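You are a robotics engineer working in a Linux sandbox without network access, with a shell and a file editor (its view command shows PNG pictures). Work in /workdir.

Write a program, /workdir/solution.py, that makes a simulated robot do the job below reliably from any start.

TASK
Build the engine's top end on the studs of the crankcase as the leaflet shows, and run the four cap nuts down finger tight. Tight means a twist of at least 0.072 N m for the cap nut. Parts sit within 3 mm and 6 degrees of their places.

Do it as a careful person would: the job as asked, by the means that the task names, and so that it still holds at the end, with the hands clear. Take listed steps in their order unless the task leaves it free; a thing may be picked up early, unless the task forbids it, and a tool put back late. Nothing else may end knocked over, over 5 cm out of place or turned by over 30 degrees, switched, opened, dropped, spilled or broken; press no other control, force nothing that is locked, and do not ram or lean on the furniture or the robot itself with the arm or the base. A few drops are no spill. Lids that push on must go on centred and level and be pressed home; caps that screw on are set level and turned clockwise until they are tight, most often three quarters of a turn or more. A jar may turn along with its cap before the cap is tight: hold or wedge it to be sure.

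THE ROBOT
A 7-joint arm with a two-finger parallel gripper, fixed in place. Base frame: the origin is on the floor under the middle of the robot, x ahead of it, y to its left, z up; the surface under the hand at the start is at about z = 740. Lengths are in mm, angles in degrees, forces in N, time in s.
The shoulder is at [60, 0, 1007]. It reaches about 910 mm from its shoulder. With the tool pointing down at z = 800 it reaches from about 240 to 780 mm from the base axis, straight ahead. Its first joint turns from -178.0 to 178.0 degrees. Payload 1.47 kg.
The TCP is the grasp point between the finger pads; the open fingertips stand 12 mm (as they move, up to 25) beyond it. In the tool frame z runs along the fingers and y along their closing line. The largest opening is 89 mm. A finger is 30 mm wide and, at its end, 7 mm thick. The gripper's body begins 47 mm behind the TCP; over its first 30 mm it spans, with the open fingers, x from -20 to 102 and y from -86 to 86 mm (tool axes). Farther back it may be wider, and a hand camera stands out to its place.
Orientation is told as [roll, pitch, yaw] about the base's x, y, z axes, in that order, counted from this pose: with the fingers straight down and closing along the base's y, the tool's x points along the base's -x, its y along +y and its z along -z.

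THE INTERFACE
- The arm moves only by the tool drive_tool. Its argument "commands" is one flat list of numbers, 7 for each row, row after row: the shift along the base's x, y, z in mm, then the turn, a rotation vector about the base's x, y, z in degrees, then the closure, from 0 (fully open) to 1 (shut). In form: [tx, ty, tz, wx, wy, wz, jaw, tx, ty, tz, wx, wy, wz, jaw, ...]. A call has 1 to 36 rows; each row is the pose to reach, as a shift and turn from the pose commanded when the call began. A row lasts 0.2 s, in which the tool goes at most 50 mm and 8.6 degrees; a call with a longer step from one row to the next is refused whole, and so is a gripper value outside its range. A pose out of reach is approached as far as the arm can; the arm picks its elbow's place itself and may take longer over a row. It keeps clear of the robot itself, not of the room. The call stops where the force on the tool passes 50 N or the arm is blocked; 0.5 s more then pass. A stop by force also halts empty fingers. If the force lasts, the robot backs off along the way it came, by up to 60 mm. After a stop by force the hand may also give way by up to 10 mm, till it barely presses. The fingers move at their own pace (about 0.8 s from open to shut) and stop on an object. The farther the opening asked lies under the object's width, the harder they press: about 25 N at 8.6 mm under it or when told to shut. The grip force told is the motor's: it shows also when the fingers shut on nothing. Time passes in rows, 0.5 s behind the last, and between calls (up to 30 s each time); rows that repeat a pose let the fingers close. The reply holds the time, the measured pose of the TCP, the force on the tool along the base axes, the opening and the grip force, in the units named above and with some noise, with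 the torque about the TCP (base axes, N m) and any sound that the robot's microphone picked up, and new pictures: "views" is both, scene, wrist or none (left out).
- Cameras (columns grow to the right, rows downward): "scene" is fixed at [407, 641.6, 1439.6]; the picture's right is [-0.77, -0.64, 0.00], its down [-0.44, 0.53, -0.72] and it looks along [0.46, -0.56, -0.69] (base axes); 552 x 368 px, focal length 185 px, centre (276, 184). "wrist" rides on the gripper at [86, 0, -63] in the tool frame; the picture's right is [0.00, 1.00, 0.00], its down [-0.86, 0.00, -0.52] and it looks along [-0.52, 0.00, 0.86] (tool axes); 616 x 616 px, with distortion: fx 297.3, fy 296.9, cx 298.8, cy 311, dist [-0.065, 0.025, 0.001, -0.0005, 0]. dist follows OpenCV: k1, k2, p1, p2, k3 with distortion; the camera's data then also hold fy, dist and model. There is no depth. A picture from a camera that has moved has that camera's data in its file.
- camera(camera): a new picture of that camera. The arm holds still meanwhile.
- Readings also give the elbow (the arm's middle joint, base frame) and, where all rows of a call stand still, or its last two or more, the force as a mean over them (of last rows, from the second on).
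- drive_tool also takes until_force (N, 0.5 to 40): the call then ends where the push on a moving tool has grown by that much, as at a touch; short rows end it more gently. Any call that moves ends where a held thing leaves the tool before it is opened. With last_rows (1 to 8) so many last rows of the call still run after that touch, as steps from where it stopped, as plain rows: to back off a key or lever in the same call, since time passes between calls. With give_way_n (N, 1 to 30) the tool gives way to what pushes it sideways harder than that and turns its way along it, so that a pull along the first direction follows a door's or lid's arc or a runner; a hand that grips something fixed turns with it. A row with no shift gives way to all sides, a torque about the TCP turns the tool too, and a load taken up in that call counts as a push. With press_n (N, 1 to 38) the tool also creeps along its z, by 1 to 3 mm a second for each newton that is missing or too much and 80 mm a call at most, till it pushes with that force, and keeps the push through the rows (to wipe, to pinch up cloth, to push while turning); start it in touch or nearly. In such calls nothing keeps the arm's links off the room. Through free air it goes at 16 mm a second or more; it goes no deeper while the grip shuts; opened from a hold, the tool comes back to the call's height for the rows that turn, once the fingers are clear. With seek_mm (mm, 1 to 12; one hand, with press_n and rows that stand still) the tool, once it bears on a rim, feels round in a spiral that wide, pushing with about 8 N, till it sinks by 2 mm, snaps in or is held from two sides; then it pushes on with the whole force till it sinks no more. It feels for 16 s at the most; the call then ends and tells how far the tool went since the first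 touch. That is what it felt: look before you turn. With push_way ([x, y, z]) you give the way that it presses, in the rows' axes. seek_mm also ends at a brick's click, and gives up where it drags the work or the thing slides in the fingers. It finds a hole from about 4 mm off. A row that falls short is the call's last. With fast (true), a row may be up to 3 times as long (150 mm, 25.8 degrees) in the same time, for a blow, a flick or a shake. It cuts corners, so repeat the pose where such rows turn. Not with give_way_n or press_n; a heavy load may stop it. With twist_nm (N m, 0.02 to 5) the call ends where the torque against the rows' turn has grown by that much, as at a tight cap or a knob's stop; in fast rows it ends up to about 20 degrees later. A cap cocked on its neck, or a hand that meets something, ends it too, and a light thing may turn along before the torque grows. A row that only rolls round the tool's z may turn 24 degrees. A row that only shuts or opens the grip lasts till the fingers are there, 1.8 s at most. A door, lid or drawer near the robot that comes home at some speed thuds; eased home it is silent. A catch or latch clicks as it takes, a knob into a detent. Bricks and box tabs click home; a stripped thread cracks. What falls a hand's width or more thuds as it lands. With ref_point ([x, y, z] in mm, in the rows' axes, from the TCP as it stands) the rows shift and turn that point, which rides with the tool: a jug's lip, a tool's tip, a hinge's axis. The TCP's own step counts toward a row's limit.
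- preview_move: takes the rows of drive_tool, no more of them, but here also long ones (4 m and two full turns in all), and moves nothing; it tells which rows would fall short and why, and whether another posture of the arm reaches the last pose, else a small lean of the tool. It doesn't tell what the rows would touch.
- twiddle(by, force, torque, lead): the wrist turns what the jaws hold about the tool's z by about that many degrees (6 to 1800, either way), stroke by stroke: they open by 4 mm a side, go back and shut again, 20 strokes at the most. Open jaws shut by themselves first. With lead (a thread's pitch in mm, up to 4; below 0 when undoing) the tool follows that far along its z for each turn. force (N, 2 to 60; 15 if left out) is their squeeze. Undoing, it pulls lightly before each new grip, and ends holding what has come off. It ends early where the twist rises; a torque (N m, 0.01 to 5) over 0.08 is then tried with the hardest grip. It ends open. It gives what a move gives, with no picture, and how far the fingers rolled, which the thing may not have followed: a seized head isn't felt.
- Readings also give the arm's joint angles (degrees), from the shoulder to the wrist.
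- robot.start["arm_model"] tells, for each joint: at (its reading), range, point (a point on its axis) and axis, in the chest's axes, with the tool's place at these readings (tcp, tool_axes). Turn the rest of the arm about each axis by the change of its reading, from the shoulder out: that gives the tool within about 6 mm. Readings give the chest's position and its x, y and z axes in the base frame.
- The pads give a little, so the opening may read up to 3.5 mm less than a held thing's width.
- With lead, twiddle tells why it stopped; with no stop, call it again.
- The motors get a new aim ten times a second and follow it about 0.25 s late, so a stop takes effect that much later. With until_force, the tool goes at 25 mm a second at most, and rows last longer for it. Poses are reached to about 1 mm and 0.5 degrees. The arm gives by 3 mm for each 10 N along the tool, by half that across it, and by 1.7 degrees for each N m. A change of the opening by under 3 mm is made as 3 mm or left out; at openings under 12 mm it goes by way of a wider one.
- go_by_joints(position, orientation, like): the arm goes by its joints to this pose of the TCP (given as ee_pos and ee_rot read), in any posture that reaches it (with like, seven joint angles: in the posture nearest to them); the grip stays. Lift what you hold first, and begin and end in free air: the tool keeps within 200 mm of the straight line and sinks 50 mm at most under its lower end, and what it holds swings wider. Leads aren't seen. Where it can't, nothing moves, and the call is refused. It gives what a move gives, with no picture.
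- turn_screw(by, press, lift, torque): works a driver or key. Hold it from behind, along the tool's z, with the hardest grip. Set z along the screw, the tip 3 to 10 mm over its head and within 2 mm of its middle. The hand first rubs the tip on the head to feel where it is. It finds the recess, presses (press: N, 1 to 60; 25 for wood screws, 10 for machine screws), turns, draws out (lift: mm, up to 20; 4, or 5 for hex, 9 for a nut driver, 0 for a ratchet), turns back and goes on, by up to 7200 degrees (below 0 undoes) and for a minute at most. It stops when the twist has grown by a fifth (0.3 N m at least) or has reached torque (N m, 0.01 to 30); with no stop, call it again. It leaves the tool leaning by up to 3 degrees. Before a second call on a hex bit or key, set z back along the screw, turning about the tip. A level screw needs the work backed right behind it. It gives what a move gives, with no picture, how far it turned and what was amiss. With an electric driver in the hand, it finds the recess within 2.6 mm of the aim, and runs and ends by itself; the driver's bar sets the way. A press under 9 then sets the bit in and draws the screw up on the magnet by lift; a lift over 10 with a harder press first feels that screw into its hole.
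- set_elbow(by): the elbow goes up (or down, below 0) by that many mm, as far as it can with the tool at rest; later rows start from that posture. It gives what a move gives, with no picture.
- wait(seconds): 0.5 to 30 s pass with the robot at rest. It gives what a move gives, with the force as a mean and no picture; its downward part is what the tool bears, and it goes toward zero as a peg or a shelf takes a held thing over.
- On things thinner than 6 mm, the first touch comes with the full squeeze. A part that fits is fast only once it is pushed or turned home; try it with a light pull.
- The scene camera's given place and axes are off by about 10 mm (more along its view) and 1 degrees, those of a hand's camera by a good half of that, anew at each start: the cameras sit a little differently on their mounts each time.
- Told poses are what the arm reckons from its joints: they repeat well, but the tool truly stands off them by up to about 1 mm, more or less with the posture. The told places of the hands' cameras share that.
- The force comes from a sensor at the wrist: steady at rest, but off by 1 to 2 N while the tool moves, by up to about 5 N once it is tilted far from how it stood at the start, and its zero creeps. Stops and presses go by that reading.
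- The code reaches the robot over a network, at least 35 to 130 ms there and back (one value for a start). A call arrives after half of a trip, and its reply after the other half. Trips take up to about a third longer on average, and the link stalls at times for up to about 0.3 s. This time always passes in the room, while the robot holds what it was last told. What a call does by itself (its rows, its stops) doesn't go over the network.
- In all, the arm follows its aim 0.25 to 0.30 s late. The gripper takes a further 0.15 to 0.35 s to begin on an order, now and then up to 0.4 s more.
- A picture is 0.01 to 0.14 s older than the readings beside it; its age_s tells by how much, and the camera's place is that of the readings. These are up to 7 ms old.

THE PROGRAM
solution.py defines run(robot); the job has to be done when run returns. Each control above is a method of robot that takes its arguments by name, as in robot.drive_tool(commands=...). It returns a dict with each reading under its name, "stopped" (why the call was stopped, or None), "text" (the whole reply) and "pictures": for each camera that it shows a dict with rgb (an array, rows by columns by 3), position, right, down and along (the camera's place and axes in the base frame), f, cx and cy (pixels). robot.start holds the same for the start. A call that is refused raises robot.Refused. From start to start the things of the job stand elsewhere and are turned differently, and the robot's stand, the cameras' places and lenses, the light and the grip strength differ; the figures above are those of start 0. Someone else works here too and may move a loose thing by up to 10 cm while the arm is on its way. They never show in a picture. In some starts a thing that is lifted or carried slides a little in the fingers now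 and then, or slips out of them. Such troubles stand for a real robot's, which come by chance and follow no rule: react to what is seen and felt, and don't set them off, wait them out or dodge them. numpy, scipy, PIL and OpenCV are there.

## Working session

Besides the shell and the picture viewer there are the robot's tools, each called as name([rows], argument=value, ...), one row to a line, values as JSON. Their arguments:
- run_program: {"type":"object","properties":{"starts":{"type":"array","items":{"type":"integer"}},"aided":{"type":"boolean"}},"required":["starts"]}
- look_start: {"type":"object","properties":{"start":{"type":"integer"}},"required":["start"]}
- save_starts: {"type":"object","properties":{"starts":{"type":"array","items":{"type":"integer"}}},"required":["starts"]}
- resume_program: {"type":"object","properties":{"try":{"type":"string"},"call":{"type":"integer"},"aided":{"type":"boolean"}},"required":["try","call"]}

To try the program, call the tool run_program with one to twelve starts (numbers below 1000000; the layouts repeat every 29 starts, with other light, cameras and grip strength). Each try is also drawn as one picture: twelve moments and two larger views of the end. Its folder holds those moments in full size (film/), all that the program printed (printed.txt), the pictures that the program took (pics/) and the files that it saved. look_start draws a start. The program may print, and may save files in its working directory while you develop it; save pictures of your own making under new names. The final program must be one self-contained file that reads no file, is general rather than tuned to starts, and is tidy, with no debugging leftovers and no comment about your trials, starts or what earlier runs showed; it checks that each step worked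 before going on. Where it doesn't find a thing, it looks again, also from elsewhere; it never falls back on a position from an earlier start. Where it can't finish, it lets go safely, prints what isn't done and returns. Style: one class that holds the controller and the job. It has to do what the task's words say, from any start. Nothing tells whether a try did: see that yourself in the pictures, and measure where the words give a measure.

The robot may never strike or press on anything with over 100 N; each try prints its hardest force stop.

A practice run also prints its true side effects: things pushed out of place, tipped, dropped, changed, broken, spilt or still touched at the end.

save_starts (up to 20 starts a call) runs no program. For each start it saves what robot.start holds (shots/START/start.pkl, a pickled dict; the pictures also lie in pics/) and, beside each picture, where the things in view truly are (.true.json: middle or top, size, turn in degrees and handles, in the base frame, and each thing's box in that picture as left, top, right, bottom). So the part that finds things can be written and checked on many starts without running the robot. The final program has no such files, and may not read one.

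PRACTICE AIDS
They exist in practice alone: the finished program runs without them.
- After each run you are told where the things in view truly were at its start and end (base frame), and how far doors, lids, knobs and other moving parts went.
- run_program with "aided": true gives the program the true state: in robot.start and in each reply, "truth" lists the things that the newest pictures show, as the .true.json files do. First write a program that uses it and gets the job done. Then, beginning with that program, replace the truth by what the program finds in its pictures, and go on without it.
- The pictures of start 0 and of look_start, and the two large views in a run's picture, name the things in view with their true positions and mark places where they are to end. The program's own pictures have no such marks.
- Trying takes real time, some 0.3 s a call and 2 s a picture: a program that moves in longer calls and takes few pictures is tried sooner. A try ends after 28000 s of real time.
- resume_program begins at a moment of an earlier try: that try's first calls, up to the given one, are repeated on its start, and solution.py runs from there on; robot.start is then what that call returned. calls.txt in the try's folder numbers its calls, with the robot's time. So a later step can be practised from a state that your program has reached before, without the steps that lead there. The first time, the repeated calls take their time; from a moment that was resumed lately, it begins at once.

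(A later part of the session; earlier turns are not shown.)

```bash
cd /workdir; cat src/00_head.py src/05_parts.py src/10_init.py
```

```text
"""Builds an engine's top end on the studs of its crankcase.

Lengths are in mm and angles in degrees. A pose is a 4 x 4 matrix. A part's frame
has its origin on the cylinder's axis in its top face, x away from the chain
tunnel and z up; the engine's frame is the same, on the crankcase's deck.
"""
import contextlib
import functools
import heapq
import itertools
import re

import cv2
import numpy as np
from scipy import fft
from scipy.optimize import least_squares
from scipy.spatial.transform import Rotation

UP = np.array([0.0, 0.0, 1.0])
TOOL_DOWN = np.diag([-1.0, 1.0, -1.0])
ON_ITS_SIDE = np.array([[0.0, 0.0, 1.0], [0.0, 1.0, 0.0], [-1.0, 0.0, 0.0]])
FULL_OPEN = 88.8
CAMERA_PITCH = 31.2
SHADE_STEPS = np.float32(4000)


class Mishap(Exception):
    """A step didn't go as planned; it may be tried again."""


class Record:
    """A bundle of named values that equals only itself."""

    def __init__(self, **values):
        self.__dict__.update(values)


def unit(v):
    v = np.asarray(v, float)
    return v / np.maximum(np.linalg.norm(v, axis=-1, keepdims=True), 1e-9)


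def spin(vector):
    """Rotation matrix of a rotation vector."""
    return cv2.Rodrigues(np.radians(np.asarray(vector, float)))[0]


def turn_of(matrix):
    """Rotation vector of a rotation matrix."""
    return Rotation.from_matrix(matrix[:3, :3]).as_rotvec(degrees=True)


def pose(position=(0, 0, 0), rotation=None):
    result = np.eye(4)
    result[:3, 3] = position
    if rotation is not None:
        result[:3, :3] = rotation
    return result


def flat(x, y, z, yaw=0.0):
    return pose((x, y, z), spin((0, 0, yaw)))


def inverse(frame):
    return pose(-frame[:3, :3].T @ frame[:3, 3], frame[:3, :3].T)


def carry(frame, points):
    return np.asarray(points, float) @ frame[:3, :3].T + frame[:3, 3]


def shifted(frame, shift):
    return pose(frame[:3, 3] + shift, frame[:3, :3])


def gap(a, b):
    """Distance and angle between two poses."""
    return np.linalg.norm(b[:3, 3] - a[:3, 3]), np.linalg.norm(turn_of(b @ inverse(a)))


def blend(a, b, part):
    return pose(a[:3, 3] + part * (b[:3, 3] - a[:3, 3]), spin(part * turn_of(b @ inverse(a))) @ a[:3, :3])


def heading(vector):
    return np.degrees(np.arctan2(vector[1], vector[0]))


def bearing(angle):
    return np.array([np.cos(np.radians(angle)), np.sin(np.radians(angle)), 0.0])


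def wrap(angle):
    return (angle + 180.0) % 360.0 - 180.0


def angle_between(a, b):
    return np.degrees(np.arccos(np.clip(unit(a) @ unit(b), -1, 1)))


def attitude(side, lean=0.0, roll=0.0):
    """Tool axes with the camera toward the heading `side` and the hand leaning that way."""
    return spin((0, 0, side + 180)) @ spin((0, -lean, 0)) @ spin((roll, 0, 0)) @ TOOL_DOWN


def tip_reach(width):
    """How far the fingertips stand beyond the TCP; they move on an arc."""
    swing = 35.5 - (FULL_OPEN - width) / 2
    return np.sqrt(55.0 ** 2 - swing ** 2) - 30.0


def first(entry):
    return entry[0]


def climb(rate, values, moves, steps):
    """Raises rate(values) by trying each move at each step size; returns the rate and the values."""
    best = rate(values)
    for step in steps:
        for move in itertools.chain(*zip(moves, -moves)):
            while (score := rate(values + step * move)) > best:
                values, best = values + step * move, score
    return best, values


def disc(radius):
    x, y = np.mgrid[-int(radius):int(radius) + 1, -int(radius):int(radius) + 1]
    return (np.hypot(x, y) <= radius + 0.25).astype(np.uint8)


def peaks(score, radius, least):
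    """Indices of the local maxima above a level, the highest first."""
    score = score.astype(np.float32)
    tops = np.argwhere((score > least) & (score >= cv2.dilate(score, disc(radius))))
    return [tuple(top) for top in tops[np.argsort(-score[tuple(tops.T)])]]


def light_of(shades):
    """Logarithm of the brightness. Shades are the square roots of red, green and blue."""
    return 2 * np.log(shades.mean(-1))


def tint_of(shades):
    """Logarithms of red over green and of green over blue."""
    return -2 * np.diff(np.log(shades), axis=-1)


def brass_of(shades):
    red, yellow = np.moveaxis(tint_of(shades), -1, 0)
    return np.clip((yellow - np.maximum(np.abs(red), 0.2) - 0.15) / 0.2, 0, 1)


def steel_of(shades):
    red, yellow = np.moveaxis(tint_of(shades), -1, 0)
    return np.clip(np.minimum(red - 0.5 * yellow + 0.17, 0.3 - np.maximum(np.abs(red), np.abs(yellow))) / 0.08, 0, 1)


def corners(low, high):
    return np.array(list(itertools.product(*zip(low, high))), float)


def hand_pieces(width):
    """The hand as hexahedra in the tool frame: four corners at each of two levels."""
    def prism(x0, y0, z0, x1, y1, z1):
        return np.array([[x, y, z] for xs, ys, z in ((x0, y0, z0), (x1, y1, z1))
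                         for x in xs for y in ys], float)

    tip, half = tip_reach(width), width / 2
    finger = [prism((-15, 15), (half, half + 7), tip, (-15, 15), (half, half + 7), tip - 15),
              prism((-16, 16), (half, half + 10), tip - 15, (-16, 16), (half, half + 11), tip - 38),
              prism((-16, 16), (half + 2, half + 20), tip - 38, (-16, 16), (half + 2, half + 30), tip - 55),
              prism((-8, 8), (half + 5, half + 36), tip - 55, (-8, 8), (25, half + 42), tip - 80)]
    body = [prism((-20, 29), (-49, 49), -47, (-38, 38), (-45, 45), -150),
            prism((-58, -20), (-17, 17), -77, (-58, -20), (-17, 17), -116),
            prism((80, 100), (-20, 20), -52, (72, 110), (-20, 20), -75),
            prism((60, 110), (-20, 20), -75, (30, 90), (-20, 20), -115)]
    return finger + [piece * (1, -1, 1) for piece in finger] + body


@functools.cache
def hand_points(width):
    """Points on the fingers and on the rest of the hand, close enough that no stud fits between them."""
    def skin(piece, spacing):
        piece = piece.reshape(2, 2, 2, 3)
        counts = [int(np.linalg.norm(np.diff(piece, axis=axis), axis=-1).max() / spacing) + 2 for axis in range(3)]
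        a, b, c = (np.linspace((1, 0), (0, 1), count) for count in counts)
        outer = np.pad(np.zeros(np.subtract(counts, 2), bool), 1, constant_values=True)
        return np.einsum("ai,bj,ck,ijkn->abcn", a, b, c, piece)[outer]

    pieces = hand_pieces(width)
    return [np.asfortranarray(np.vstack([skin(piece, spacing) for piece in group]), np.float32)
            for group, spacing in ((pieces[:8], 4.5), (pieces[8:], 7))]


def stroke(vertices, z=0.0):
    """Points and tangents along a line of (x, y) vertices."""
    vertices = np.c_[vertices, np.full(len(vertices), z)]
    pieces = []
    for start, end in zip(vertices, vertices[1:]):
        count = int(np.linalg.norm(end - start) / 2.5) + 1
        parts = (np.arange(count)[:, None] + 0.5) / count
        pieces.append(np.c_[start + parts * (end - start), np.tile(unit(end - start), (count, 1))])
    return np.vstack(pieces)


def ring(x, y, radius, z=0.0):
    angles = np.linspace(0, 2 * np.pi, int(2 * radius) + 12, endpoint=False)
    cos, sin, zero = np.cos(angles), np.sin(angles), np.zeros_like(angles)
    return np.c_[x + radius * cos, y + radius * sin, z + zero, -sin, cos, zero]


def both_sides(vertices, z=0.0):
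    return [stroke(np.multiply(vertices, (1, side)), z) for side in (1, -1)]


def window(left, right, half):
    return both_sides([(left, 0), (left, half - 2), (left + 2, half), (right - 2, half), (right, half - 2), (right, 0)])


def box(left, right, half, top=0.0, y=0.0, depth=0.0):
    return corners((left, y - half, top - depth), (right, y + half, top))


def flat_part(name, height, lines, solids, tint=None):
    """A part known by the lines of its top face. A solid is a convex outline followed by its openings."""
    return Record(name=name, height=height, lines=np.vstack(lines), solids=solids, tint=tint, profile=None, least=0.5)


def turned_part(name, least, profile, rims):
    """A part known by its (z, radius) profile and the rims that show; its origin is on its axis."""
    profile = np.array(profile, float)
    cloud = np.vstack([ring(0, 0, radius, z) for z, radius in profile])[:, :3]
    return Record(name=name, height=profile[-1, 0], lines=np.vstack([ring(0, 0, radius, z) for z, radius in rims]),
                  solids=[[cloud]], tint=None, profile=profile, least=least)


def gasket(name, height, openings, lines, tint):
    outlines = [np.vstack(outline)[:, :3] for outline in [RIM] + openings]
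    return flat_part(name, height, RIM + WIDE_HOLES + sum(openings, lines), [outlines], tint)


DECK, PISTON_TOP, STUD_TIP = 100.0, 39.0, 153.5
STUDS = np.array([(28.0, 27.0), (-28.0, -27.0), (28.0, -27.0), (-28.0, 27.0)])
RIM = both_sides([(-63.1, 0), (-62.1, 23.8), (-58.2, 27.2), (-50.5, 28.1), (-43.4, 31), (-34.4, 36.3), (-15, 37.1),
                  (15, 37.1), (34.5, 35.9), (37.3, 32.4), (38.3, 0)])
TUNNEL = window(-55.7, -42.2, 20.6)
WIDE_HOLES = [ring(x, y, 5.1) for x, y in STUDS]
HOLES = [ring(x, y, 3.5) for x, y in STUDS]
BOSSES = [ring(x, y, 8.0) for x, y in STUDS]
RAILS = (-135, -89, -23, 23, 89, 135)

BASE_GASKET = gasket("base gasket", 1.0, [TUNNEL, [ring(0, 0, 28.2)]], [], (-0.35, 0.3))
FIRE_GASKET = gasket("fire ring gasket", 1.5, [TUNNEL, [ring(0, 0, 25.2)]], [ring(0, 0, 28.5)], (0.07, 0.05))
COVER_GASKET = gasket("cover gasket", 1.0, [window(-55.7, 28, 18.6)], [], (0.72, 0.75))
BARREL = flat_part("barrel", 76.0, RIM + TUNNEL + WIDE_HOLES[:2] + HOLES[2:] + [ring(0, 0, 25.0)],
                   [[box(-63, 47.5, 46, depth=76)]])
HEAD = flat_part("head", 52.0,
                 RIM + HOLES + both_sides([(-56, 0), (-56, 16.7), (-54, 18.7), (-38, 18.7), (-38, 13)])
                 + both_sides([(-28, 13), (-28, 18.7), (16, 18.7), (16, 13)]) + both_sides([(27.7, 0), (27.7, 16)]),
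                 [[box(-63, 47.5, 46, depth=52), box(-27, 15, 18.7)], [box(-27, 15, 18.7, -19.5)]])
COVER = flat_part("cover", 25.0,
                  [boss[np.abs(boss[:, 1]) > 22] for boss in BOSSES] + HOLES
                  + both_sides([(-58.4, 0), (-58.4, 21.5), (-35, 21.5)]) + both_sides([(-21, 21.5), (21, 21.5)])
                  + both_sides([(31.5, 0), (31.5, 19)]),
                  [[box(-63, 38, 37, -21, depth=4)], [box(-59, 32, 22)]] + [[boss[:, :3]] for boss in BOSSES])
BLOCK = flat_part("block", 12.0,
                  both_sides([(-145, 0), (-145, 42), (145, 42), (145, 0)])
                  + [ring(x, 20, 5.1) for x in (-128, -88, -48, -8)],
                  [[box(-145, 145, 42)]] + [[box(x - 5, x + 5, 3.5, 7, y)] for x in (62, 116) for y in (-11, 11)])
RACK = flat_part("rack", 12.0,
                 [stroke([(side * 52, y - 4), (side * 66, y - 4), (side * 66, y + 4), (side * 52, y + 4)])
                  for y in RAILS for side in (-1, 1)]
                 + [stroke([(x, -130), (x, 130)], -6) for x in (-64, -54, 54, 64)],
                 [[box(-66, 66, 4, 0, y)] for y in RAILS] + [[box(x - 5, x + 5, 139, -5)] for x in (-59, 59)])
CRANKCASE = flat_part("crankcase", DECK, RIM + TUNNEL + [ring(0, 0, 25.0, PISTON_TOP)],
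                      [[box(left, right, half, top - DECK)] for left, right, half, top in (
                          (-98, 88, 72, 8), (-7, 7, 70, 28), (-66, 54, 64, 46), (-68, 52, 55, 81), (-66, 44, 43, 91),
                          (-64, 39, 38, DECK), (-92, 72, 37.5, 58), (-92, 72, 36, 65), (-92, 72, 33, 71),
                          (-92, 72, 29, 76), (-92, 72, 24, 80), (-92, 72, 17, 84))]
                      + [[ring(x, y, 7.5, 14 - DECK)[:, :3]] for x in (-86, 76) for y in (-60, 60)]
                      + [[ring(x, y, 3, STUD_TIP)[:, :3]] for x, y in STUDS] + [[ring(0, 0, 25, PISTON_TOP)[:, :3]]])
DOWEL = turned_part("dowel", 0.35, [(0, 5), (16, 5)], [(0, 5), (16, 5), (16, 3.4), (0, 3.4)])
NUT = turned_part("cap nut", 0.6, [(0, 7.7), (1.5, 7.7), (1.5, 6.5), (9.5, 6.5), (9.5, 6), (10.5, 6), (12.8, 5.55),
                              (14.7, 4.25), (16, 2.3), (16.5, 0.3)], [(0, 7.7), (1.5, 7.7), (9.5, 6.5)])
CAMSHAFT = turned_part("camshaft", 0.35, [(-39, 15.5), (-34, 15.5), (-34, 7), (-23, 7), (-23, 13), (-15, 13), (-15, 7),
                                    (-5, 7), (-5, 10), (5, 10), (5, 7), (13, 7), (13, 10), (23, 10), (23, 7), (31, 7),
                                    (31, 13), (39, 13)],
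                       [(-39, 15.5), (-34, 15.5), (-23, 13), (-15, 13), (-5, 10), (5, 10), (13, 10), (23, 10),
                        (31, 13), (39, 13)])
GASKETS, CASTINGS = (BASE_GASKET, FIRE_GASKET, COVER_GASKET), (BARREL, HEAD, COVER)
STACK = ([(DOWEL, pose((*stud, -8))) for stud in STUDS[:2]]
         + [(BASE_GASKET, pose((0, 0, 1))), (BARREL, pose((0, 0, 65)))]
         + [(DOWEL, pose((*stud, 57))) for stud in STUDS[:2]]
         + [(FIRE_GASKET, pose((0, 0, 66.5))), (HEAD, pose((0, 0, 118.5))),
            (CAMSHAFT, pose((-14.3, 0, 118), ON_ITS_SIDE)), (COVER_GASKET, pose((0, 0, 119.5))),
            (COVER, pose((0, 0, 144.5)))]
         + [(NUT, pose((*stud, 144.5))) for stud in STUDS])
TOUCH_SPOTS = {COVER: [(-45, 0, 0), (-12, 0, 0), (20, 0, 0)], BARREL: [(0, -31, 0), (0, 31, 0), (32, 0, 0), (-34, 0, 0)],
               HEAD: [(0, -28, 0), (0, 28, 0), (33, 0, 0)]}
METALS = {NUT: brass_of, DOWEL: steel_of}
NUT_LYING = 98.0
RESTS = {NUT: {0: 0, 10: 0.3, 20: 1, 30: 2.5, NUT_LYING: 7, 80: 8, 120: 8},
         DOWEL: {0: 0, 10: 1, 18: 3, 90: 7}, CAMSHAFT: {90: 0}}
LEAFLET_LEAN, LEAFLET_HEIGHT = 26.0, 270.0
MARGINS = (1, 3, 6, 10, 16, 24)
BOWL = np.vstack([ring(0, 0, np.sin(angle), -np.cos(angle))[:, :3] for angle in np.radians([10, 30, 50, 70, 90])])
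FOREARM = np.array([(0, -8), (0, 28), (0, 62), (45, 20), (45, 60), (90, 15), (90, 55), (135, 30), (180, 8), (225, 0), (270, 0)])
JOINT_RESERVE = np.array([(10, 10), (10, 10), (10, 10), (18, 8), (15, 15), (10, 10), (18, 18)])
TALLEST, CRUISE, CEILING = 85.0, 310.0, 440.0
HOVER, DOWEL_FALL = 22.0, 26.0
DETOUR = 7.0
NUT_TWIST, NUT_TRAVEL = 0.12, 6.0
AREA = np.array([560, 460])


@functools.cache
def bulk(part):
    """Points all over a part's outside, or over the box that holds it."""
    cloud = np.vstack([solid[0] for solid in part.solids])
    if part.profile is not None:
        return cloud
    low, high = cloud.min(0), cloud.max(0)
    xs, ys = (np.linspace(a, b, int((b - a) / 12) + 2) for a, b in zip(low[:2], high))
    return np.array(list(itertools.product(xs, ys, (-part.height, 0))))


class TopEndBuilder:
    """The controller and the job."""

    def __init__(self, robot):
        self.robot = robot
        start = robot.start
        self.read(start)
        self.jaw = 0.0
        self.aim = self.tool
        model = start["arm_model"]
        chest = np.array(start["chest position"])
        self.arm = Record(at=np.array(model["at"]), limits=np.array(model["range"]),
                          points=np.array(model["point"]) + chest, axes=unit(model["axis"]),
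                          tool=self.tool.copy())
        self.shoulder = self.arm.points[0]
        self.mount = self.told_axes = None
        self.bench = 740.0
        self.area = self.to_cells = self.engine = self.ground = self.bench_top = None
        self.overviews = []
        self.things = []
        self.built = []
        self.held = None
        self.failed = []
        self.vacant = []
        self.scans = 0
```

```bash
cd /workdir; cat src/20_motion.py src/30_camera.py src/40_edges.py src/45_relief.py
```

```text
    # ------------------------------------------------------------------ kinematics

    def forward(self, joints):
        """The tool's pose, and each joint's point and axis."""
        rotation, shift, points, axes = np.eye(3), np.zeros(3), [], []
        for point, axis, angle in zip(self.arm.points, self.arm.axes, joints - self.arm.at):
            points.append(rotation @ point + shift)
            axes.append(rotation @ axis)
            rotation = rotation @ spin(axis * angle)
            shift = points[-1] - rotation @ point
        return pose(shift, rotation) @ self.arm.tool, np.array(points), np.array(axes)

    def solve(self, goal, seed=None):
        """Elbow-up joint angles for a tool pose, or None."""
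        wrist = carry(goal, (0, 0, -247)) - self.shoulder
        if np.linalg.norm(wrist) > 722:
            return None
        if seed is None:
            azimuth = heading(wrist)
            seed = [azimuth, 10, 0, 100, 0, 80, wrap(azimuth - heading(goal[:3, 1]) - 90)]
        joints = np.array(seed, float)
        ease = np.array([1, 1, 0.05, 1, 1, 1, 1])
        for _ in range(25):
            tool, points, axes = self.forward(joints)
            error = np.r_[(goal[:3, 3] - tool[:3, 3]) / 300, np.radians(turn_of(goal @ inverse(tool)))]
            if np.abs(error).max() < 1e-3:
                break
            jacobian = np.vstack([np.cross(axes, tool[:3, 3] - points).T / 300, axes.T]) * ease
            step = ease * (jacobian.T @ np.linalg.solve(jacobian @ jacobian.T + 2e-4 * np.eye(6), error))
            joints += np.degrees(step * min(1.0, 0.5 / np.abs(step).max()))
        else:
            return None
        return joints

    def posture(self, goal, seed=None, spare=1.0):
        """Joint angles for a pose that keep so much of the usual reserve from their limits, or None."""
        joints = self.solve(goal, seed)
        if joints is None:
            return None
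        low, high = (self.arm.limits + spare * JOINT_RESERVE * (1, -1)).T
        return joints if np.all((low < joints) & (joints < high)) and joints[5] > 12 * spare else None

    # ------------------------------------------------------------------ moving

    def read(self, reply):
        rotation = Rotation.from_euler("xyz", reply["ee_rot"], degrees=True).as_matrix()
        self.tool = pose(reply["ee_pos"], rotation @ TOOL_DOWN)
        self.joints = np.array(reply["joint angles"], float)
        self.force = np.array(reply.get("mean force", reply["wrist_force"]), float)
        self.width = reply["gripper_width"]
        self.reply = reply
        return reply

    def call(self, control, **arguments):
        try:
            return self.read(getattr(self.robot, control)(**arguments))
        except self.robot.Refused as refusal:
            self.aim = self.tool
            raise Mishap(f"a move was refused: {refusal}") from None

    def drive(self, rows, **options):
        return self.call("drive_tool", commands=[float(value) for row in rows for value in (*row, self.jaw)], **options)

    def pause(self, rows=1, **options):
        return self.drive(np.zeros((rows, 6)), **options)

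    def swing(self, goal, joints):
        """Goes to a pose by the joints; False if the robot finds no way there."""
        angles = Rotation.from_matrix(goal[:3, :3] @ TOOL_DOWN).as_euler("xyz", degrees=True)
        try:
            self.call("go_by_joints", position=goal[:3, 3].tolist(), orientation=angles.tolist(), like=joints.tolist())
        except Mishap:
            return False
        self.aim = self.tool if self.reply["stopped"] else goal
        self.check_hold()
        return True

    def follow(self, path, **options):
        """Drives through poses, one to a row; False if it stopped or fell short."""
        for start in range(0, len(path), 22):
            poses = path[start:start + 22]
            rows = [np.r_[goal[:3, 3] - self.aim[:3, 3], turn_of(goal @ inverse(self.aim))] for goal in poses]
            stopped = self.drive(rows, **options)["stopped"]
            arrived = not stopped and np.all(np.less(gap(self.tool, poses[-1]), (6, 3)))
            self.aim = poses[-1] if arrived else self.tool
            self.check_hold()
            if not arrived:
                return False
        return True

    def glide(self, goal, pace=30.0, **options):
        """A straight move of `pace` mm a row at the most."""
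        length, angle = gap(self.aim, goal)
        count = int(max(length / pace, angle / min(7.5, pace / 3))) + 1
        return self.follow([blend(self.aim, goal, part / count) for part in range(1, count + 1)], **options)

    def settle(self, goal, pace=30.0):
        """A straight move through free air, corrected for what the arm gives under its load."""
        for _ in range(4):
            if not self.glide(goal, pace):
                return False
            length, angle = gap(self.tool, goal)
            if length < 0.6 and angle < 0.35:
                break
            self.aim = blend(self.aim, self.tool, 1.0 if length > 1.3 else 0.5)
        return length < 2

    def set_width(self, width):
        self.jaw = float(np.clip(1 - width / FULL_OPEN, 0, 1))
        self.pause()
        self.pause(2)

    def check_hold(self):
        if self.held and (self.width < self.held.least or "left" in (self.reply["stopped"] or "")):
            name, self.held = self.held.thing.part.name, None
            raise Mishap(f"the {name} has left the fingers")

    # ------------------------------------------------------------------ the hand camera

    def snap(self):
        """A picture from the hand, at rest."""
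        picture = self.pause(views="wrist")["pictures"]["wrist"]
        told = np.array([picture["right"], picture["down"], picture["along"]]).T
        told = Rotation.from_matrix(told).as_matrix()
        if self.mount is None:
            self.mount = pose(told.T @ (picture["position"] - self.tool[:3, 3]))
            self.told_axes = self.tool[:3, :3].T @ told
        lens = np.array([[picture["f"], 0, picture["cx"]], [0, picture["fy"], picture["cy"]], [0, 0, 1]])
        return self.develop(self.expose(picture["rgb"], lens=lens, dist=np.array(picture["dist"], float),
                                        told=pose(self.tool[:3, 3], told), tool=self.tool.copy(), width=self.width))

    @staticmethod
    def expose(rgb, **values):
        shades = cv2.GaussianBlur(np.sqrt(np.float32(rgb) + 4), (0, 0), 0.7)
        return Record(grey=cv2.cvtColor(np.ascontiguousarray(rgb), cv2.COLOR_RGB2GRAY),
                      shades=np.uint16(SHADE_STEPS * shades), **values)

    def develop(self, view):
        """Sets the camera's true pose, and the mask of what the hand doesn't hide."""
        view.eye = view.told @ self.mount
        view.clear = np.ones_like(view.grey)
        weights = np.linspace(0, 1, 6)[:, None, None, None]
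        for piece in hand_pieces(view.width)[:9]:
            points = (weights * piece[:, None] + (1 - weights) * piece[None]).reshape(-1, 3)
            local = carry(inverse(view.eye) @ view.tool, points)
            ahead = np.hypot(local[:, 0], local[:, 1]) < 2.2 * local[:, 2]
            if ahead.sum() > 2:
                pixels = self.project(view, carry(view.tool, points[ahead]))
                cv2.fillConvexPoly(view.clear, cv2.convexHull(np.round(pixels).astype(np.int32)), 0)
        view.clear[[0, -1]] = view.clear[:, [0, -1]] = 0
        view.clear = cv2.erode(view.clear, np.ones((5, 5), np.uint8))
        return view

    @staticmethod
    def project(view, points):
        local = carry(inverse(view.eye), points)
        depth = np.maximum(local[..., 2], 0.3 * np.hypot(local[..., 0], local[..., 1]) + 1e-6)
        x, y = local[..., 0] / depth, local[..., 1] / depth
        k1, k2, p1, p2, k3 = view.dist
        r = x * x + y * y
        gain = 1 + r * (k1 + r * (k2 + r * k3))
        u = x * gain + 2 * p1 * x * y + p2 * (r + 2 * x * x)
        v = y * gain + 2 * p2 * x * y + p1 * (r + 2 * y * y)
        return np.stack([u * view.lens[0, 0] + view.lens[0, 2], v * view.lens[1, 1] + view.lens[1, 2]], -1)

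    @staticmethod
    def sight_lines(view, pixels):
        """Directions in the camera's frame, with a depth of one."""
        pixels = np.asarray(pixels, float).reshape(-1, 1, 2)
        plane = cv2.undistortPointsIter(pixels, view.lens, view.dist, None, None, (3, 20, 1e-8))[:, 0]
        return np.c_[plane, np.ones(len(plane))]

    @staticmethod
    def sample(image, pixels, mode=cv2.INTER_LINEAR):
        flat_pixels = np.asarray(pixels, np.float32).reshape(-1, 2)
        count = len(flat_pixels)
        padded = np.resize(flat_pixels, (count // 512 + 1, 512, 2))
        values = cv2.remap(image, padded, None, mode, borderMode=cv2.BORDER_REPLICATE)
        return values.reshape(-1, *image.shape[2:])[:count].reshape(*np.shape(pixels)[:-1], *image.shape[2:])

    @staticmethod
    def lattice(frame, half_x, half_y, step):
        """Points of a level grid round a frame's origin: rows along y, columns along x."""
        x, y = np.meshgrid(np.arange(-half_x, half_x + step / 2, step), np.arange(-half_y, half_y + step / 2, step))
        return carry(frame, np.stack([x, y, np.zeros_like(x)], -1))

    def shades(self, view, pixels):
        return self.sample(view.shades, pixels) / SHADE_STEPS

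    def unhidden(self, view, pixels):
        return self.sample(view.clear, pixels, cv2.INTER_NEAREST) > 0

    def rectify(self, view, points):
        """The picture's shades at the points, and where it shows them."""
        pixels = self.project(view, points)
        return self.shades(view, pixels), self.unhidden(view, pixels)

    def calibrate(self, views):
        """Finds how the camera truly sits on the hand from features that the pictures share."""
        sift, matcher = cv2.SIFT_create(1500, contrastThreshold=0.015, enable_precise_upscale=True), cv2.BFMatcher()
        features = []
        for view in views:
            mask = cv2.erode(view.clear, np.ones((51, 51), np.uint8))
            spots, marks = sift.detectAndCompute(view.grey, mask)
            features.append((self.sight_lines(view, [spot.pt for spot in spots]), marks))
        pairs, lines = [], []
        for i, j in itertools.combinations(range(len(views)), 2):
            for best, second in matcher.knnMatch(features[i][1], features[j][1], k=2):
                if best.distance < 0.7 * second.distance:
                    pairs.append((i, j))
                    lines.append((features[i][0][best.queryIdx], features[j][0][best.trainIdx]))
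        pairs, lines = np.array(pairs), unit(lines)
        told, mount = np.array([view.told for view in views]), self.mount

        def misses(change, chosen):
            eyes = (told @ mount @ pose(change[:3], spin(change[3:])))[pairs[chosen]]
            rays = np.einsum("nkij,nkj->nki", eyes[..., :3, :3], lines[chosen])
            base = eyes[:, 1, :3, 3] - eyes[:, 0, :3, 3]
            normals = np.cross(base[:, None], rays)
            return 300 * np.sum(rays[:, 0] * normals[:, 1], -1) / np.sqrt(np.sum(normals ** 2, (1, 2)) + 1e-6)

        change = np.zeros(6)
        for gate, scale in ((30, 4), (6, 1), (2, 0.4)):
            chosen = np.abs(misses(change, slice(None))) < gate
            change = least_squares(misses, change, args=(chosen,), loss="cauchy", f_scale=scale).x
        self.mount = mount @ pose(change[:3], spin(change[3:]))
        for view in views:
            self.develop(view)
        return np.sum(np.abs(misses(change, slice(None))) < 1)

    def camera_pose(self, eye, side, tilt):
        """The tool pose that puts the camera at `eye`, looking away from `side`, `tilt` off the vertical."""
        rotation = attitude(side, tilt - CAMERA_PITCH)
        return pose(eye - rotation @ self.told_axes @ self.mount[:3, 3], rotation)

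    # ------------------------------------------------------------------ fitting outlines to pictures

    def nearest_edges(self, view, points, tangents, reach):
        """For each outline point: the edge's pixel across the outline, its normal and its weight."""
        pixels = self.project(view, points)
        along = unit(self.project(view, points + 0.5 * tangents) - pixels)
        normals = along[:, ::-1] * (1, -1)
        offsets = np.arange(-reach - 1, reach + 1.1, 0.5)
        probes = pixels[:, None] + offsets[:, None] * normals[:, None]
        profile = sum(self.shades(view, probes + side * along[:, None]) for side in (-1, 0, 1)) / 3
        slope = np.linalg.norm(profile[:, 2:] - profile[:, :-2], axis=-1)
        before, here, after = slope[:, :-2], slope[:, 1:-1], slope[:, 2:]
        peaks = np.where((here >= before) & (here > after), here, 0)
        best = np.argmax(peaks * np.exp(-(offsets[2:-2] / reach) ** 2), 1)
        before, here, after, peak = (a[np.arange(len(best)), best] for a in (before, here, after, peaks))
        found = offsets[2:-2][best] + 0.25 * (after - before) / np.maximum(2 * here - before - after, 1e-6) * (peak > 0)
        visible = self.unhidden(view, probes[:, [0, -1]]).all(1)
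        weights = visible * peak ** 2 / (peak ** 2 + 0.15 ** 2)
        return pixels + found[:, None] * normals, normals, weights, visible

    def fit(self, views, outline, slack, reaches):
        """Adjusts values, from zero, until outline(values, view) lies on the pictures' edges.

        `slack` tells how far each value may be off. Returns the values and the
        share of the visible outline that lies on an edge.
        """
        slack = np.array(slack, float)
        values, share = np.zeros(len(slack)), 0.0
        for reach in reaches:
            rows, misses, weights, shown = [], [], [], 0
            for view in views:
                points, tangents = outline(values, view)
                targets, normals, weight, visible = self.nearest_edges(view, points, tangents, reach)
                pixels = self.project(view, points)
                rows.append(np.stack([np.sum((self.project(view, outline(values + step, view)[0]) - pixels) * normals, 1)
                                      for step in 0.01 * np.diag(slack)], 1) / 0.01)
                misses.append(np.sum((targets - pixels) * normals, 1))
                weights.append(weight)
                shown += visible.sum()
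            rows, misses, weights = np.vstack(rows), np.concatenate(misses), np.concatenate(weights)
            change = np.zeros(len(values))
            for scale in np.array([1, 0.6, 0.4, 0.25, 0.25, 0.25]) * reach:
                trust = weights / (1 + ((misses - rows @ change) / scale) ** 2) ** 2
                normal = rows.T @ (rows * trust[:, None]) + np.eye(len(values))
                change = np.linalg.solve(normal, rows.T @ (trust * misses) - values / slack)
            values = values + change * slack
            share = np.sum(weights * (np.abs(misses - rows @ change) < 1)) / max(shown, 20)
        return values, share

    @staticmethod
    def lines_of(part, eye):
        """Points and tangents of the lines that a part shows to an eye, all in the part's frame."""
        if part.profile is None:
            return part.lines
        lines = [part.lines]
        for (z0, r0), (z1, r1) in zip(part.profile, part.profile[1:]):
            if z1 > z0:
                count = int((z1 - z0) / 1.2) + 1
                parts = (np.arange(count) + 0.5) / count
                z, radius, slope = z0 + parts * (z1 - z0), r0 + parts * (r1 - r0), (r1 - r0) / (z1 - z0)
                cosine = (radius + slope * (eye[2] - z)) / np.hypot(eye[0], eye[1])
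                z, radius, cosine = (a[np.abs(cosine) < 1] for a in (z, radius, cosine))
                for side in (-1, 1):
                    angle = np.arctan2(eye[1], eye[0]) + side * np.arccos(cosine)
                    points = np.c_[radius * np.cos(angle), radius * np.sin(angle), z]
                    normals = np.c_[np.cos(angle), np.sin(angle), np.full(len(z), -slope)]
                    lines.append(np.c_[points, unit(np.cross(normals, eye - points))])
        lines = np.vstack(lines)
        probes = lines[:, None, :3] + np.arange(1.0, 30, 1.5)[:, None] * unit(eye - lines[:, :3])[:, None]
        inside = np.hypot(probes[..., 0], probes[..., 1]) + 0.1 < np.interp(probes[..., 2], *part.profile.T, 0, 0)
        return lines[~inside.any(1)]

    def fit_part(self, views, part, guess, slack, reaches=(8, 5, 3, 2, 2), axes=None):
        """The part's pose near a guess, and the share of its outline that the pictures bear out.

        `slack` holds three shifts and three turns along `axes`, the base's if none are given.
        """
        axes = np.eye(3) if axes is None else axes[:3, :3]
        lines = {id(view): self.lines_of(part, carry(inverse(guess), view.eye[:3, 3])) for view in views}

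        def placed(values):
            return pose(guess[:3, 3] + axes @ values[:3], spin(axes @ values[3:]) @ guess[:3, :3])

        def outline(values, view):
            frame, own = placed(values), lines[id(view)]
            return carry(frame, own[:, :3]), own[:, 3:] @ frame[:3, :3].T

        values, share = self.fit(views, outline, slack, reaches)
        return placed(values), share

    # ------------------------------------------------------------------ the relief of the bench

    def cells(self, points):
        """Column and row in the relief, which has a cell for each square millimetre."""
        return carry(self.to_cells, points)[..., :2]

    def lookup(self, relief, points):
        cells = np.clip(np.round(self.cells(points)).astype(int), 0, 2 * AREA)
        return relief[cells[..., 1], cells[..., 0]]

    def headroom(self, relief, frame, points):
        """The least height over the relief of points that are given in a frame."""
        frame = np.float32(self.to_cells @ frame)
        column, row, z = frame[:3, :3] @ points.T + frame[:3, 3:]
        cells = cv2.remap(relief, column[None], row[None], cv2.INTER_NEAREST, borderMode=cv2.BORDER_REPLICATE)
        return float((z - cells[0]).min())

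    def relief(self, without=()):
        """The height of whatever stands at each place."""
        heights = self.ground.copy()
        for thing in self.things:
            if thing in without:
                continue
            for solid in thing.part.solids:
                clouds = [carry(thing.pose, cloud) for cloud in solid]
                outlines = [cv2.convexHull(np.round(16 * self.cells(cloud)).astype(np.int32)) for cloud in clouds]
                left, low, width, height = np.array(cv2.boundingRect(outlines[0])) // 16 + (0, 0, 2, 2)
                patch = heights[max(low, 0):max(low + height, 0), max(left, 0):max(left + width, 0)]
                if patch.size:
                    outlines = [outline - 16 * np.int32([max(left, 0), max(low, 0)]) for outline in outlines]
                    top = cv2.fillPoly(np.zeros_like(patch), outlines, clouds[0][:, 2].max(), shift=4)
                    np.maximum(patch, top, out=patch)
        return heights

    def in_sight(self, relief, eye, points):
        """Whether nothing in the relief stands between the eye and each point."""
        rays = points[..., None, :] + np.arange(12, 200, 8.0)[:, None] * unit(eye - points)[..., None, :]
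        return np.all(self.lookup(relief, rays) < rays[..., 2], -1)

    def chart_clutter(self, views):
        """Enters all that is neither bare bench nor a known thing: the leaflets, far off, and low clutter."""
        grid = self.lattice(self.area, *AREA, 4)
        bare = np.zeros(grid.shape[:2], np.uint8)
        for view in views:
            shades, seen = self.rectify(view, grid)
            tint = tint_of(shades)
            bare += seen & (tint[..., 0] < 0.5 * tint[..., 1] - 0.13)
        bare = cv2.morphologyEx((bare > 1).astype(np.uint8), cv2.MORPH_OPEN, disc(1))
        wide = cv2.morphologyEx(bare, cv2.MORPH_OPEN, disc(3))
        top = cv2.fillConvexPoly(np.zeros_like(bare), cv2.convexHull(cv2.findNonZero(wide)), 1)
        self.ground[:] = self.bench
        known = cv2.dilate((self.lookup(self.relief(), grid) > self.bench).astype(np.uint8), disc(3))
        clutter = cv2.morphologyEx(top * (1 - bare) * (1 - known), cv2.MORPH_OPEN, disc(2))
        far = cv2.morphologyEx((1 - bare) * (1 - known), cv2.MORPH_OPEN, disc(8))
        far[:(AREA[1] + 150) // 4] = 0
        slope = np.cumsum(np.maximum.accumulate(far, 0), 0) * 4 / np.tan(np.radians(LEAFLET_LEAN))
        heights = np.maximum(22.0 * clutter, np.minimum(slope, LEAFLET_HEIGHT))
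        self.ground[:] = self.bench + cv2.resize(heights, self.ground.shape[::-1], interpolation=cv2.INTER_NEAREST)
        self.bench_top = cv2.resize(top, self.ground.shape[::-1], interpolation=cv2.INTER_NEAREST)

    def chart(self, without=()):
        """The relief, widened by each of the margins."""
        layers = [self.relief(without)]
        for growth in np.diff(MARGINS, prepend=0):
            layers.append(cv2.dilate(layers[-1], disc(growth)))
        return layers[1:]

    def leeway(self, chart, tool, width, level, joints=None, load=None):
        """How far the hand could sink before it comes too near to anything; wider margins at a higher level."""
        fingers, body = hand_points(round(width))
        groups = [(tool, fingers, level, 0.5), (tool, body, level + 1, MARGINS[level + 1])]
        if load is not None:
            groups.append((tool, np.float32(load), level + 1, 0.0))
        if joints is not None:
            _, points, axes = self.forward(joints)
            hub = carry(tool, [(0, 0, z) for z in (-175, -210, -245, -280)])
            balls = np.vstack([hub, (hub[1] + points[5]) / 2, points[5] - FOREARM @ axes[4:6]])
            groups.append((pose(), np.float32(balls[:, None] + 42 * BOWL).reshape(-1, 3), max(level + 1, 2), 6.0))
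        return min(self.headroom(chart[layer], frame, points) - under for frame, points, layer, under in groups)
```

```bash
cd /workdir; cat src/50_finding.py src/55_travel.py
```

```text
    # ------------------------------------------------------------------ finding things

    def showing(self, views, point, relief, most=4):
        """The views that show a point best."""
        good = [view for view in views if self.rectify(view, point[None])[1][0]
                and self.in_sight(relief, view.eye[:3, 3], point + 8 * UP)]
        return sorted(good, key=lambda view: np.linalg.norm(view.eye[:3, 3] - point))[:most]

    def zone_grid(self, zone, level, step):
        return self.lattice(shifted(zone.frame, level * UP), *zone.half, step)

    def blend_views(self, views, grid, relief, measure):
        """The mean of a measure of the views' shades over a grid; the steeper a view, the more it counts."""
        total, count, coarse = 0, 1e-3, grid[::4, ::4]
        for view in views:
            shades, seen = self.rectify(view, grid)
            eye = view.eye[:3, 3]
            weight = unit(eye - coarse)[..., 2] ** 6 * (0.02 + self.in_sight(relief, eye, coarse))
            weight = cv2.resize(weight, seen.shape[::-1]) * cv2.erode(seen.astype(np.uint8), disc(3))
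            total, count = total + weight * measure(shades), count + weight
        return total / count

    def spot_flat(self, views, zone, relief, part):
        """Looks for the lines of a part's top face among the edges seen at that height."""
        def directions(image):
            doubled = np.sum((cv2.Sobel(image, -1, 1, 0) + 1j * cv2.Sobel(image, -1, 0, 1)) ** 2, -1)
            return doubled / (np.abs(doubled) + 8)

        grid = self.zone_grid(zone, part.height + (RACK.height if part.tint else 0), 2)
        field = self.blend_views(views, grid, relief, directions)
        field = cv2.GaussianBlur(field.real, (0, 0), 0.7) + 1j * cv2.GaussianBlur(field.imag, (0, 0), 0.7)
        size = [fft.next_fast_len(length + 80) for length in field.shape]
        spectrum = fft.fft2(field.astype(np.complex64), size)
        points, tangents = part.lines[:, 0] + 1j * part.lines[:, 1], part.lines[:, 3] + 1j * part.lines[:, 4]
        best, yaws = np.zeros(field.shape), np.zeros(field.shape)
        for yaw in np.arange(0, 360, 240 / np.abs(points).max()):
            turn = np.exp(1j * np.radians(yaw))
            pattern, cells = np.zeros(size, np.complex64), np.round(points * turn / 2)
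            np.add.at(pattern, (cells.imag.astype(int), cells.real.astype(int)), -(tangents * turn) ** 2 / len(points))
            score = fft.ifft2(spectrum * fft.fft2(pattern).conj()).real[:len(field), :field.shape[1]]
            yaws[score > best] = yaw
            best = np.maximum(best, score)
        return [(best[top], pose(grid[top], zone.frame[:3, :3]) @ flat(0, 0, 0, yaws[top]))
                for top in peaks(best, 8, 0.08)[:5]]

    def spot_patches(self, views, zone, relief, part):
        """Looks for small patches of a part's metal; the guesses have it on its side."""
        guesses = []
        for level in (7, 19):
            grid = self.zone_grid(zone, level, 2)
            metal = self.blend_views(views, grid, relief, METALS[part])
            score = cv2.GaussianBlur(metal, (0, 0), 1.5) - 2 * cv2.GaussianBlur(metal, (0, 0), 7)
            guesses += [(score[top], pose(grid[top], ON_ITS_SIDE) @ pose(-part.height / 2 * UP))
                        for top in peaks(score, 5, 0.1)]
        return guesses

    def spot_bores(self, views, zone, relief, part):
        """Looks for a bright rim round a dark bore, a dowel's height over whatever can bear it."""
        def rims(shades):
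            light = light_of(shades)
            around = np.sort([np.roll(light, step, (0, 1)) for step in np.int32(ring(0, 0, 4.2)[::2, :2].round())], 0)
            return np.clip(around[1] - cv2.blur(light, (3, 3)), 0, 0.6)

        guesses = []
        for level in (0, 8, 12.5):
            grid = self.zone_grid(zone, level + part.height, 1)
            bears = np.abs(self.lookup(relief, grid) - self.bench - level) < 3
            score = self.blend_views(views, grid, relief, rims) * cv2.dilate(bears.astype(np.uint8), disc(2))
            guesses += [(score[top], pose(grid[top] - part.height * UP)) for top in peaks(score, 6, 0.06)]
        return guesses

    def spot_bands(self, views, zone, relief, part):
        """Looks for the camshaft's four bright bands and its black sprocket."""
        spots = [[(x, y, 0) for x in part.profile[:, 0].reshape(-1, 2).mean(1)] for y in (-5, 0, 5)]
        guesses = []
        for level in (23, 33):
            grid = self.zone_grid(zone, level, 1.5)
            light = cv2.blur(self.blend_views(views, grid, relief, light_of), (2, 2))
            best, yaws = np.zeros(light.shape), np.zeros(light.shape)
            for yaw in range(0, 360, 6):
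                steps = np.int32(np.round(carry(flat(0, 0, 0, yaw), spots) / 1.5))
                score = self.banding(np.mean([[np.roll(light, -step[1::-1], (0, 1)) for step in row]
                                              for row in steps], 0))
                yaws[score > best] = yaw
                best = np.maximum(best, score)
            best *= self.lookup(relief, grid) < self.bench + 20
            guesses += [(best[top], pose(grid[top] - 8 * UP, zone.frame[:3, :3] @ spin((0, 0, yaws[top])) @ ON_ITS_SIDE))
                        for top in peaks(best, 8, 0.05)]
        return guesses

    @staticmethod
    def banding(levels):
        """How much the camshaft's bands stand out, from the light on each of its nine sections."""
        bands, gaps = levels[2::2], levels[1::2]
        steps = np.minimum(bands - gaps, np.concatenate([bands[:-1] - gaps[1:], bands[-1:] - gaps[-1:]]))
        return np.minimum(0.5 * (bands.min(0) - levels[0]), steps.min(0) + steps.mean(0))

    def light(self, view, points):
        return light_of(self.rectify(view, points)[0])

    def contrast(self, views, part, frame):
        """How clearly a dowel's bore or the camshaft's bands show."""
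        def light(view, points):
            return self.light(view, carry(frame, points))

        results = []
        for view in views:
            eye = carry(inverse(frame), view.eye[:3, 3])
            if part is DOWEL:
                rim, bore = (light(view, ring(0, 0, radius, DOWEL.height * (eye[2] > 0))[:, :3]) for radius in (4.2, 1))
                results.append(0.5 * (np.percentile(rim, 25) - bore.mean()))
            else:
                z, radius = part.profile.reshape(-1, 2, 2).mean(1).T
                levels = np.array([light(view, np.c_[np.outer(radius, bearing(heading(eye) + turn)[:2]), z])
                                   for turn in range(-50, 51, 20)])
                results.append(self.banding(np.r_[np.sort(levels[:, 0])[1], levels[:, 1:].mean(0)]))
        return np.percentile(results, 70)

    def gasket_tint(self, views, frame):
        """The colour of a gasket's two long sides."""
        spots = carry(frame, [(x, y, 0) for x in range(-14, 15, 4) for y in (-33, 33)])
        samples = [tint_of(shades)[seen] for shades, seen in (self.rectify(view, spots) for view in views)]
        return np.median(np.vstack(samples + [np.zeros((1, 2))]), 0)

    def weigh(self, views, part, guess, relief):
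        """A thing fitted near a guess; its score tells how well the pictures bear it out."""
        if part is NUT or part is DOWEL and abs(guess[2, 2]) < 0.7:
            return self.weigh_patch(views, part, guess, relief)
        if part is DOWEL:
            frame, score = self.fit_part(views, part, guess, (2, 2, 0.7, 2, 2, 2), (3, 2, 2))
        else:
            slack = (3, 3, 4, 8, 8, 4) if part is CAMSHAFT else (3, 3, 1.5, 1, 1, 4)
            frame, score = self.fit_part(views, part, guess, slack)
        if part.tint and np.linalg.norm(self.gasket_tint(views, frame) - part.tint) > 0.25:
            score = 0.0
        if part.profile is not None:
            score *= np.clip(self.contrast(views, part, frame) / 0.25, 0, 1)
        return Record(part=part, pose=frame, score=score, relaid=0)

    def weigh_patch(self, views, part, guess, relief):
        """Tries the ways a small part can rest round the guess's middle against its metal in the pictures."""
        middle = self.middle(part, guess)
        overlap = self.metal_overlap(views, part, middle)
        supports = self.lookup(relief, middle + ring(0, 0, 4)[:, :3])

        def placed(tilt, values):
            return pose(middle + values[:3], spin((0, 0, 8 * values[3])) @ spin((0, tilt, 0))) @ pose(-part.height / 2 * UP)

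        def tried(tilt, values, steps):
            def rate(trial):
                frame = placed(tilt, trial)
                return overlap(frame) - 0.012 * np.abs(carry(frame, bulk(part))[:, 2].min() - supports).min()

            return *climb(rate, values, np.eye(4)[:4 if tilt % 180 else 3], steps), tilt

        lying, *standing = (NUT_LYING, 0, 180) if part is NUT else (90,)
        centred = tried(0, np.zeros(4), (3, 1.5))[1]
        turned = max((tried(lying, centred + (0, 0, 0, yaw / 8), (1,)) for yaw in range(0, 360, 45)), key=first)[1]
        starts = [(lying, turned)] + [(tilt, centred) for tilt in standing]
        score, values, tilt = max((tried(*start, (1, 0.5, 0.5, 0.25)) for start in starts), key=first)
        if part is DOWEL:
            score -= 0.3 if self.lookup(relief, middle + values[:3]) < middle[2] + values[2] - 2 else 1
        return Record(part=part, pose=placed(tilt, values), score=score, relaid=0)

    def metal_overlap(self, views, part, middle):
        """A function that tells how well a part at a pose covers the metal that is seen at it and close round it."""
        cloud = bulk(part)
        pieces = [cloud[cloud[:, 2] < 2], cloud[np.hypot(cloud[:, 0], cloud[:, 1]) < 7]]
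        patches = []
        for view in views:
            centre = self.project(view, middle)
            step = view.lens[0, 0] / carry(inverse(view.eye), middle)[2] / 2
            pixels = centre + step * np.moveaxis(np.mgrid[-36:37, -36:37][::-1], 0, -1)
            patches.append((view, centre, step, METALS[part](self.shades(view, pixels)), self.unhidden(view, pixels)))

        def overlap(frame):
            shared, either = 0, 1e-6
            for view, centre, step, metal, seen in patches:
                shape = np.zeros(metal.shape, np.uint8)
                for piece in pieces:
                    pixels = (self.project(view, carry(frame, piece)) - centre) / step + 36
                    cv2.fillConvexPoly(shape, cv2.convexHull(np.int32(16 * pixels + 0.5)), 255, cv2.LINE_AA, 4)
                near = seen * np.minimum(cv2.blur(shape, (29, 29)) / 40, 1)
                shared += np.sum(near * np.minimum(shape / 255, metal))
                either += np.sum(near * np.maximum(shape / 255, metal))
            return shared / either

        return overlap

    def find_fitted(self, views, part, seat):
        """The score and pose of a part that is on its seat or has stuck over it."""
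        entry = self.entry_height(part, seat)
        if part is NUT:
            nut = self.weigh_patch(views, part, seat, np.full_like(self.ground, seat[2, 3]))
            return nut.score, nut.pose
        if part is DOWEL:
            frames = [shifted(seat, lift * UP) for lift in np.arange(-2, entry)]
            return max(((self.rim_glint(views, frame), frame) for frame in frames), key=first)
        lifts = (0, 6, 12) if part is CAMSHAFT else np.arange(0, entry, 7)
        fits = [self.fit_part(views, part, shifted(seat, lift * UP), (2, 2, 4, 5, 5, 3)) for lift in lifts]
        return max(((share, frame) for frame, share in fits), key=first)

    def rim_glint(self, views, frame):
        """How clearly the bright rim of a dowel shows round a stud."""
        results = []
        for view in views:
            side = heading(carry(inverse(frame), view.eye[:3, 3]))
            arc = np.array([bearing(side + turn) for turn in range(-100, 101, 20)])
            rim, wall, stud = (self.light(view, carry(frame, radius * arc + (DOWEL.height + z) * UP))
                               for radius, z in ((4.3, -1), (5, -4.5), (3, 2.5)))
            results.append(5 * np.clip(rim - np.maximum(wall, stud), -0.1, 0.3).mean())
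        return np.mean(results)

    def detect(self, views, part, zone, count=1, anew=None):
        """Up to `count` things of a kind in a zone, besides the known ones; one of those may be sought anew."""
        relief, found = self.relief([anew]), []
        spotters = {NUT: [self.spot_patches], DOWEL: [self.spot_bores, self.spot_patches], CAMSHAFT: [self.spot_bands]}
        guesses = [sorted(spot(views, zone, relief, part), key=first, reverse=True)[:14]
                   for spot in spotters.get(part, [self.spot_flat])]
        for promise, guess in itertools.chain(*guesses):
            near = self.showing(views, self.middle(part, guess), relief)
            if len(near) > 1:
                thing = self.weigh(near, part, guess, relief)
                doubts = sum(np.linalg.norm(place - self.middle(part, thing.pose)) < 10 for place in self.vacant)
                found.append((thing.score + promise / 2 - 0.3 * doubts, thing))
        chosen = []
        for _, thing in sorted(found, key=first, reverse=True):
            others = [self.middle(part, other.pose) for other in chosen + self.things
                      if other.part is part and other is not anew]
            apart = all(np.linalg.norm((self.middle(part, thing.pose) - other)[:2]) > 11 for other in others)
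            if apart and thing.score > part.least:
                chosen.append(thing)
        return chosen[:count]

    @staticmethod
    def middle(part, frame):
        return carry(frame, (0, 0, 0 if part.profile is None else part.profile[[0, -1], 0].mean()))

    # ------------------------------------------------------------------ getting about

    def ascent(self, tool, joints, height, spare=0.7):
        """Steps from a pose up toward a height over the bench, drawn sideways only as far as the reach demands."""
        way = [Record(tool=tool, joints=joints, drawn=False)]
        outward = unit((tool[:3, 3] - self.shoulder) * (1, 1, 0))
        while (last := way[-1]).tool[2, 3] < self.bench + height:
            for pull in (0, -6, -12, 8, -20, -30, 20):
                tool = shifted(last.tool, 25 * UP + pull * outward)
                if (joints := self.posture(tool, last.joints, spare)) is not None:
                    way.append(Record(tool=tool, joints=joints, drawn=last.drawn or pull != 0))
                    break
            else:
                break
        return way

    def crossing(self, start, end):
        """Steps from one posture to another, with all joints turning evenly."""
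        errors = [step.tool @ inverse(self.forward(step.joints)[0]) for step in (start, end)]

        def step_at(part):
            joints = start.joints + part * (end.joints - start.joints)
            return Record(tool=blend(*errors, part) @ self.forward(joints)[0], joints=joints)

        probes = [step_at(part).tool for part in np.linspace(0, 1, 9)]
        count = int(8 * np.max([np.divide(gap(a, b), (30, 7)) for a, b in zip(probes, probes[1:])])) + 1
        return [step_at(part) for part in np.linspace(0, 1, count + 1)]

    def skyline(self):
        """The chart to travel by: a part may have been put anywhere since it was last seen."""
        return [np.maximum(layer, self.bench + TALLEST) for layer in self.chart()]

    def clears(self, skyline, tool, joints, least=15):
        load = carry(self.held.grip, bulk(self.held.thing.part)) if self.held else None
        return self.leeway(skyline, tool, self.width, 3, joints, load) >= least

    def route(self, goal):
        """The legs of the lowest clear way to a pose: up, across and down."""
        skyline = self.skyline()
        ways = [self.ascent(self.aim, self.joints, CEILING, -1), self.ascent(goal, self.solve(goal), CEILING)]
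        for height in np.arange(max(self.aim[2, 3], goal[2, 3]), max(way[-1].tool[2, 3] for way in ways) + 25, 25):
            up, down = (way[:1 + sum(step.tool[2, 3] < height - 1 for step in way)] for way in ways)
            across = self.crossing(up[-1], down[-1])
            if all(self.clears(skyline, step.tool, step.joints) for step in across):
                return up, across, down[::-1]
        raise Mishap("there is no clear way for the arm")

    def travel(self, goal):
        for _ in range(3):
            up, across, down = self.route(goal)
            if all(self.follow([step.tool for step in leg[1:]]) for leg in (up, across)):
                self.raise_elbow(down[0].joints)
                if self.follow([step.tool for step in down[1:]]):
                    return
            if self.reply["stopped"]:
                raise Mishap(f"the arm was stopped on its way: {self.reply['stopped']}")
        raise Mishap("the arm fell short of its way")

    def raise_elbow(self, joints):
        """Brings the arm back to the planned posture, if its elbow has strayed on the way."""
        if np.linalg.norm(self.forward(joints)[1][3] - self.forward(self.joints)[1][3]) > 30:
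            skyline = self.skyline()
            way = self.crossing(Record(tool=self.aim, joints=self.joints), Record(tool=self.aim, joints=joints))
            if all(self.clears(skyline, step.tool, step.joints, 0) for step in way):
                self.swing(self.aim, joints)

    def rise(self):
        """Goes up till the hand and its load are clear of everything."""
        skyline, path = self.skyline(), []
        for step in self.ascent(self.aim, self.joints, CEILING, -1):
            path.append(step.tool)
            if self.clears(skyline, step.tool, step.joints):
                break
        return len(path) < 2 or self.glide(path[1], 8) and self.follow(path[2:])

    def approach(self, goal):
        """Travels to the first clear place over a pose; returns the steps down from there."""
        skyline, path = self.skyline(), []
        for step in self.ascent(goal, self.solve(goal), CEILING):
            path.append(step.tool)
            if len(path) > 1 and self.clears(skyline, step.tool, step.joints):
                break
        self.travel(path[-1])
        return path[-2::-1]

    def lower_by_steps(self, path):
        """Goes down, feeling for anything in the way."""
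        if not self.follow(path, until_force=7):
            raise Mishap("something is in the hand's way down")
        self.settle(self.aim)

    def close_in(self, goal):
        """The last, slow step down; returns how far the tool stayed off."""
        if self.glide(goal, 5, until_force=6):
            self.settle(goal)
        return gap(self.tool, goal)[0]
```

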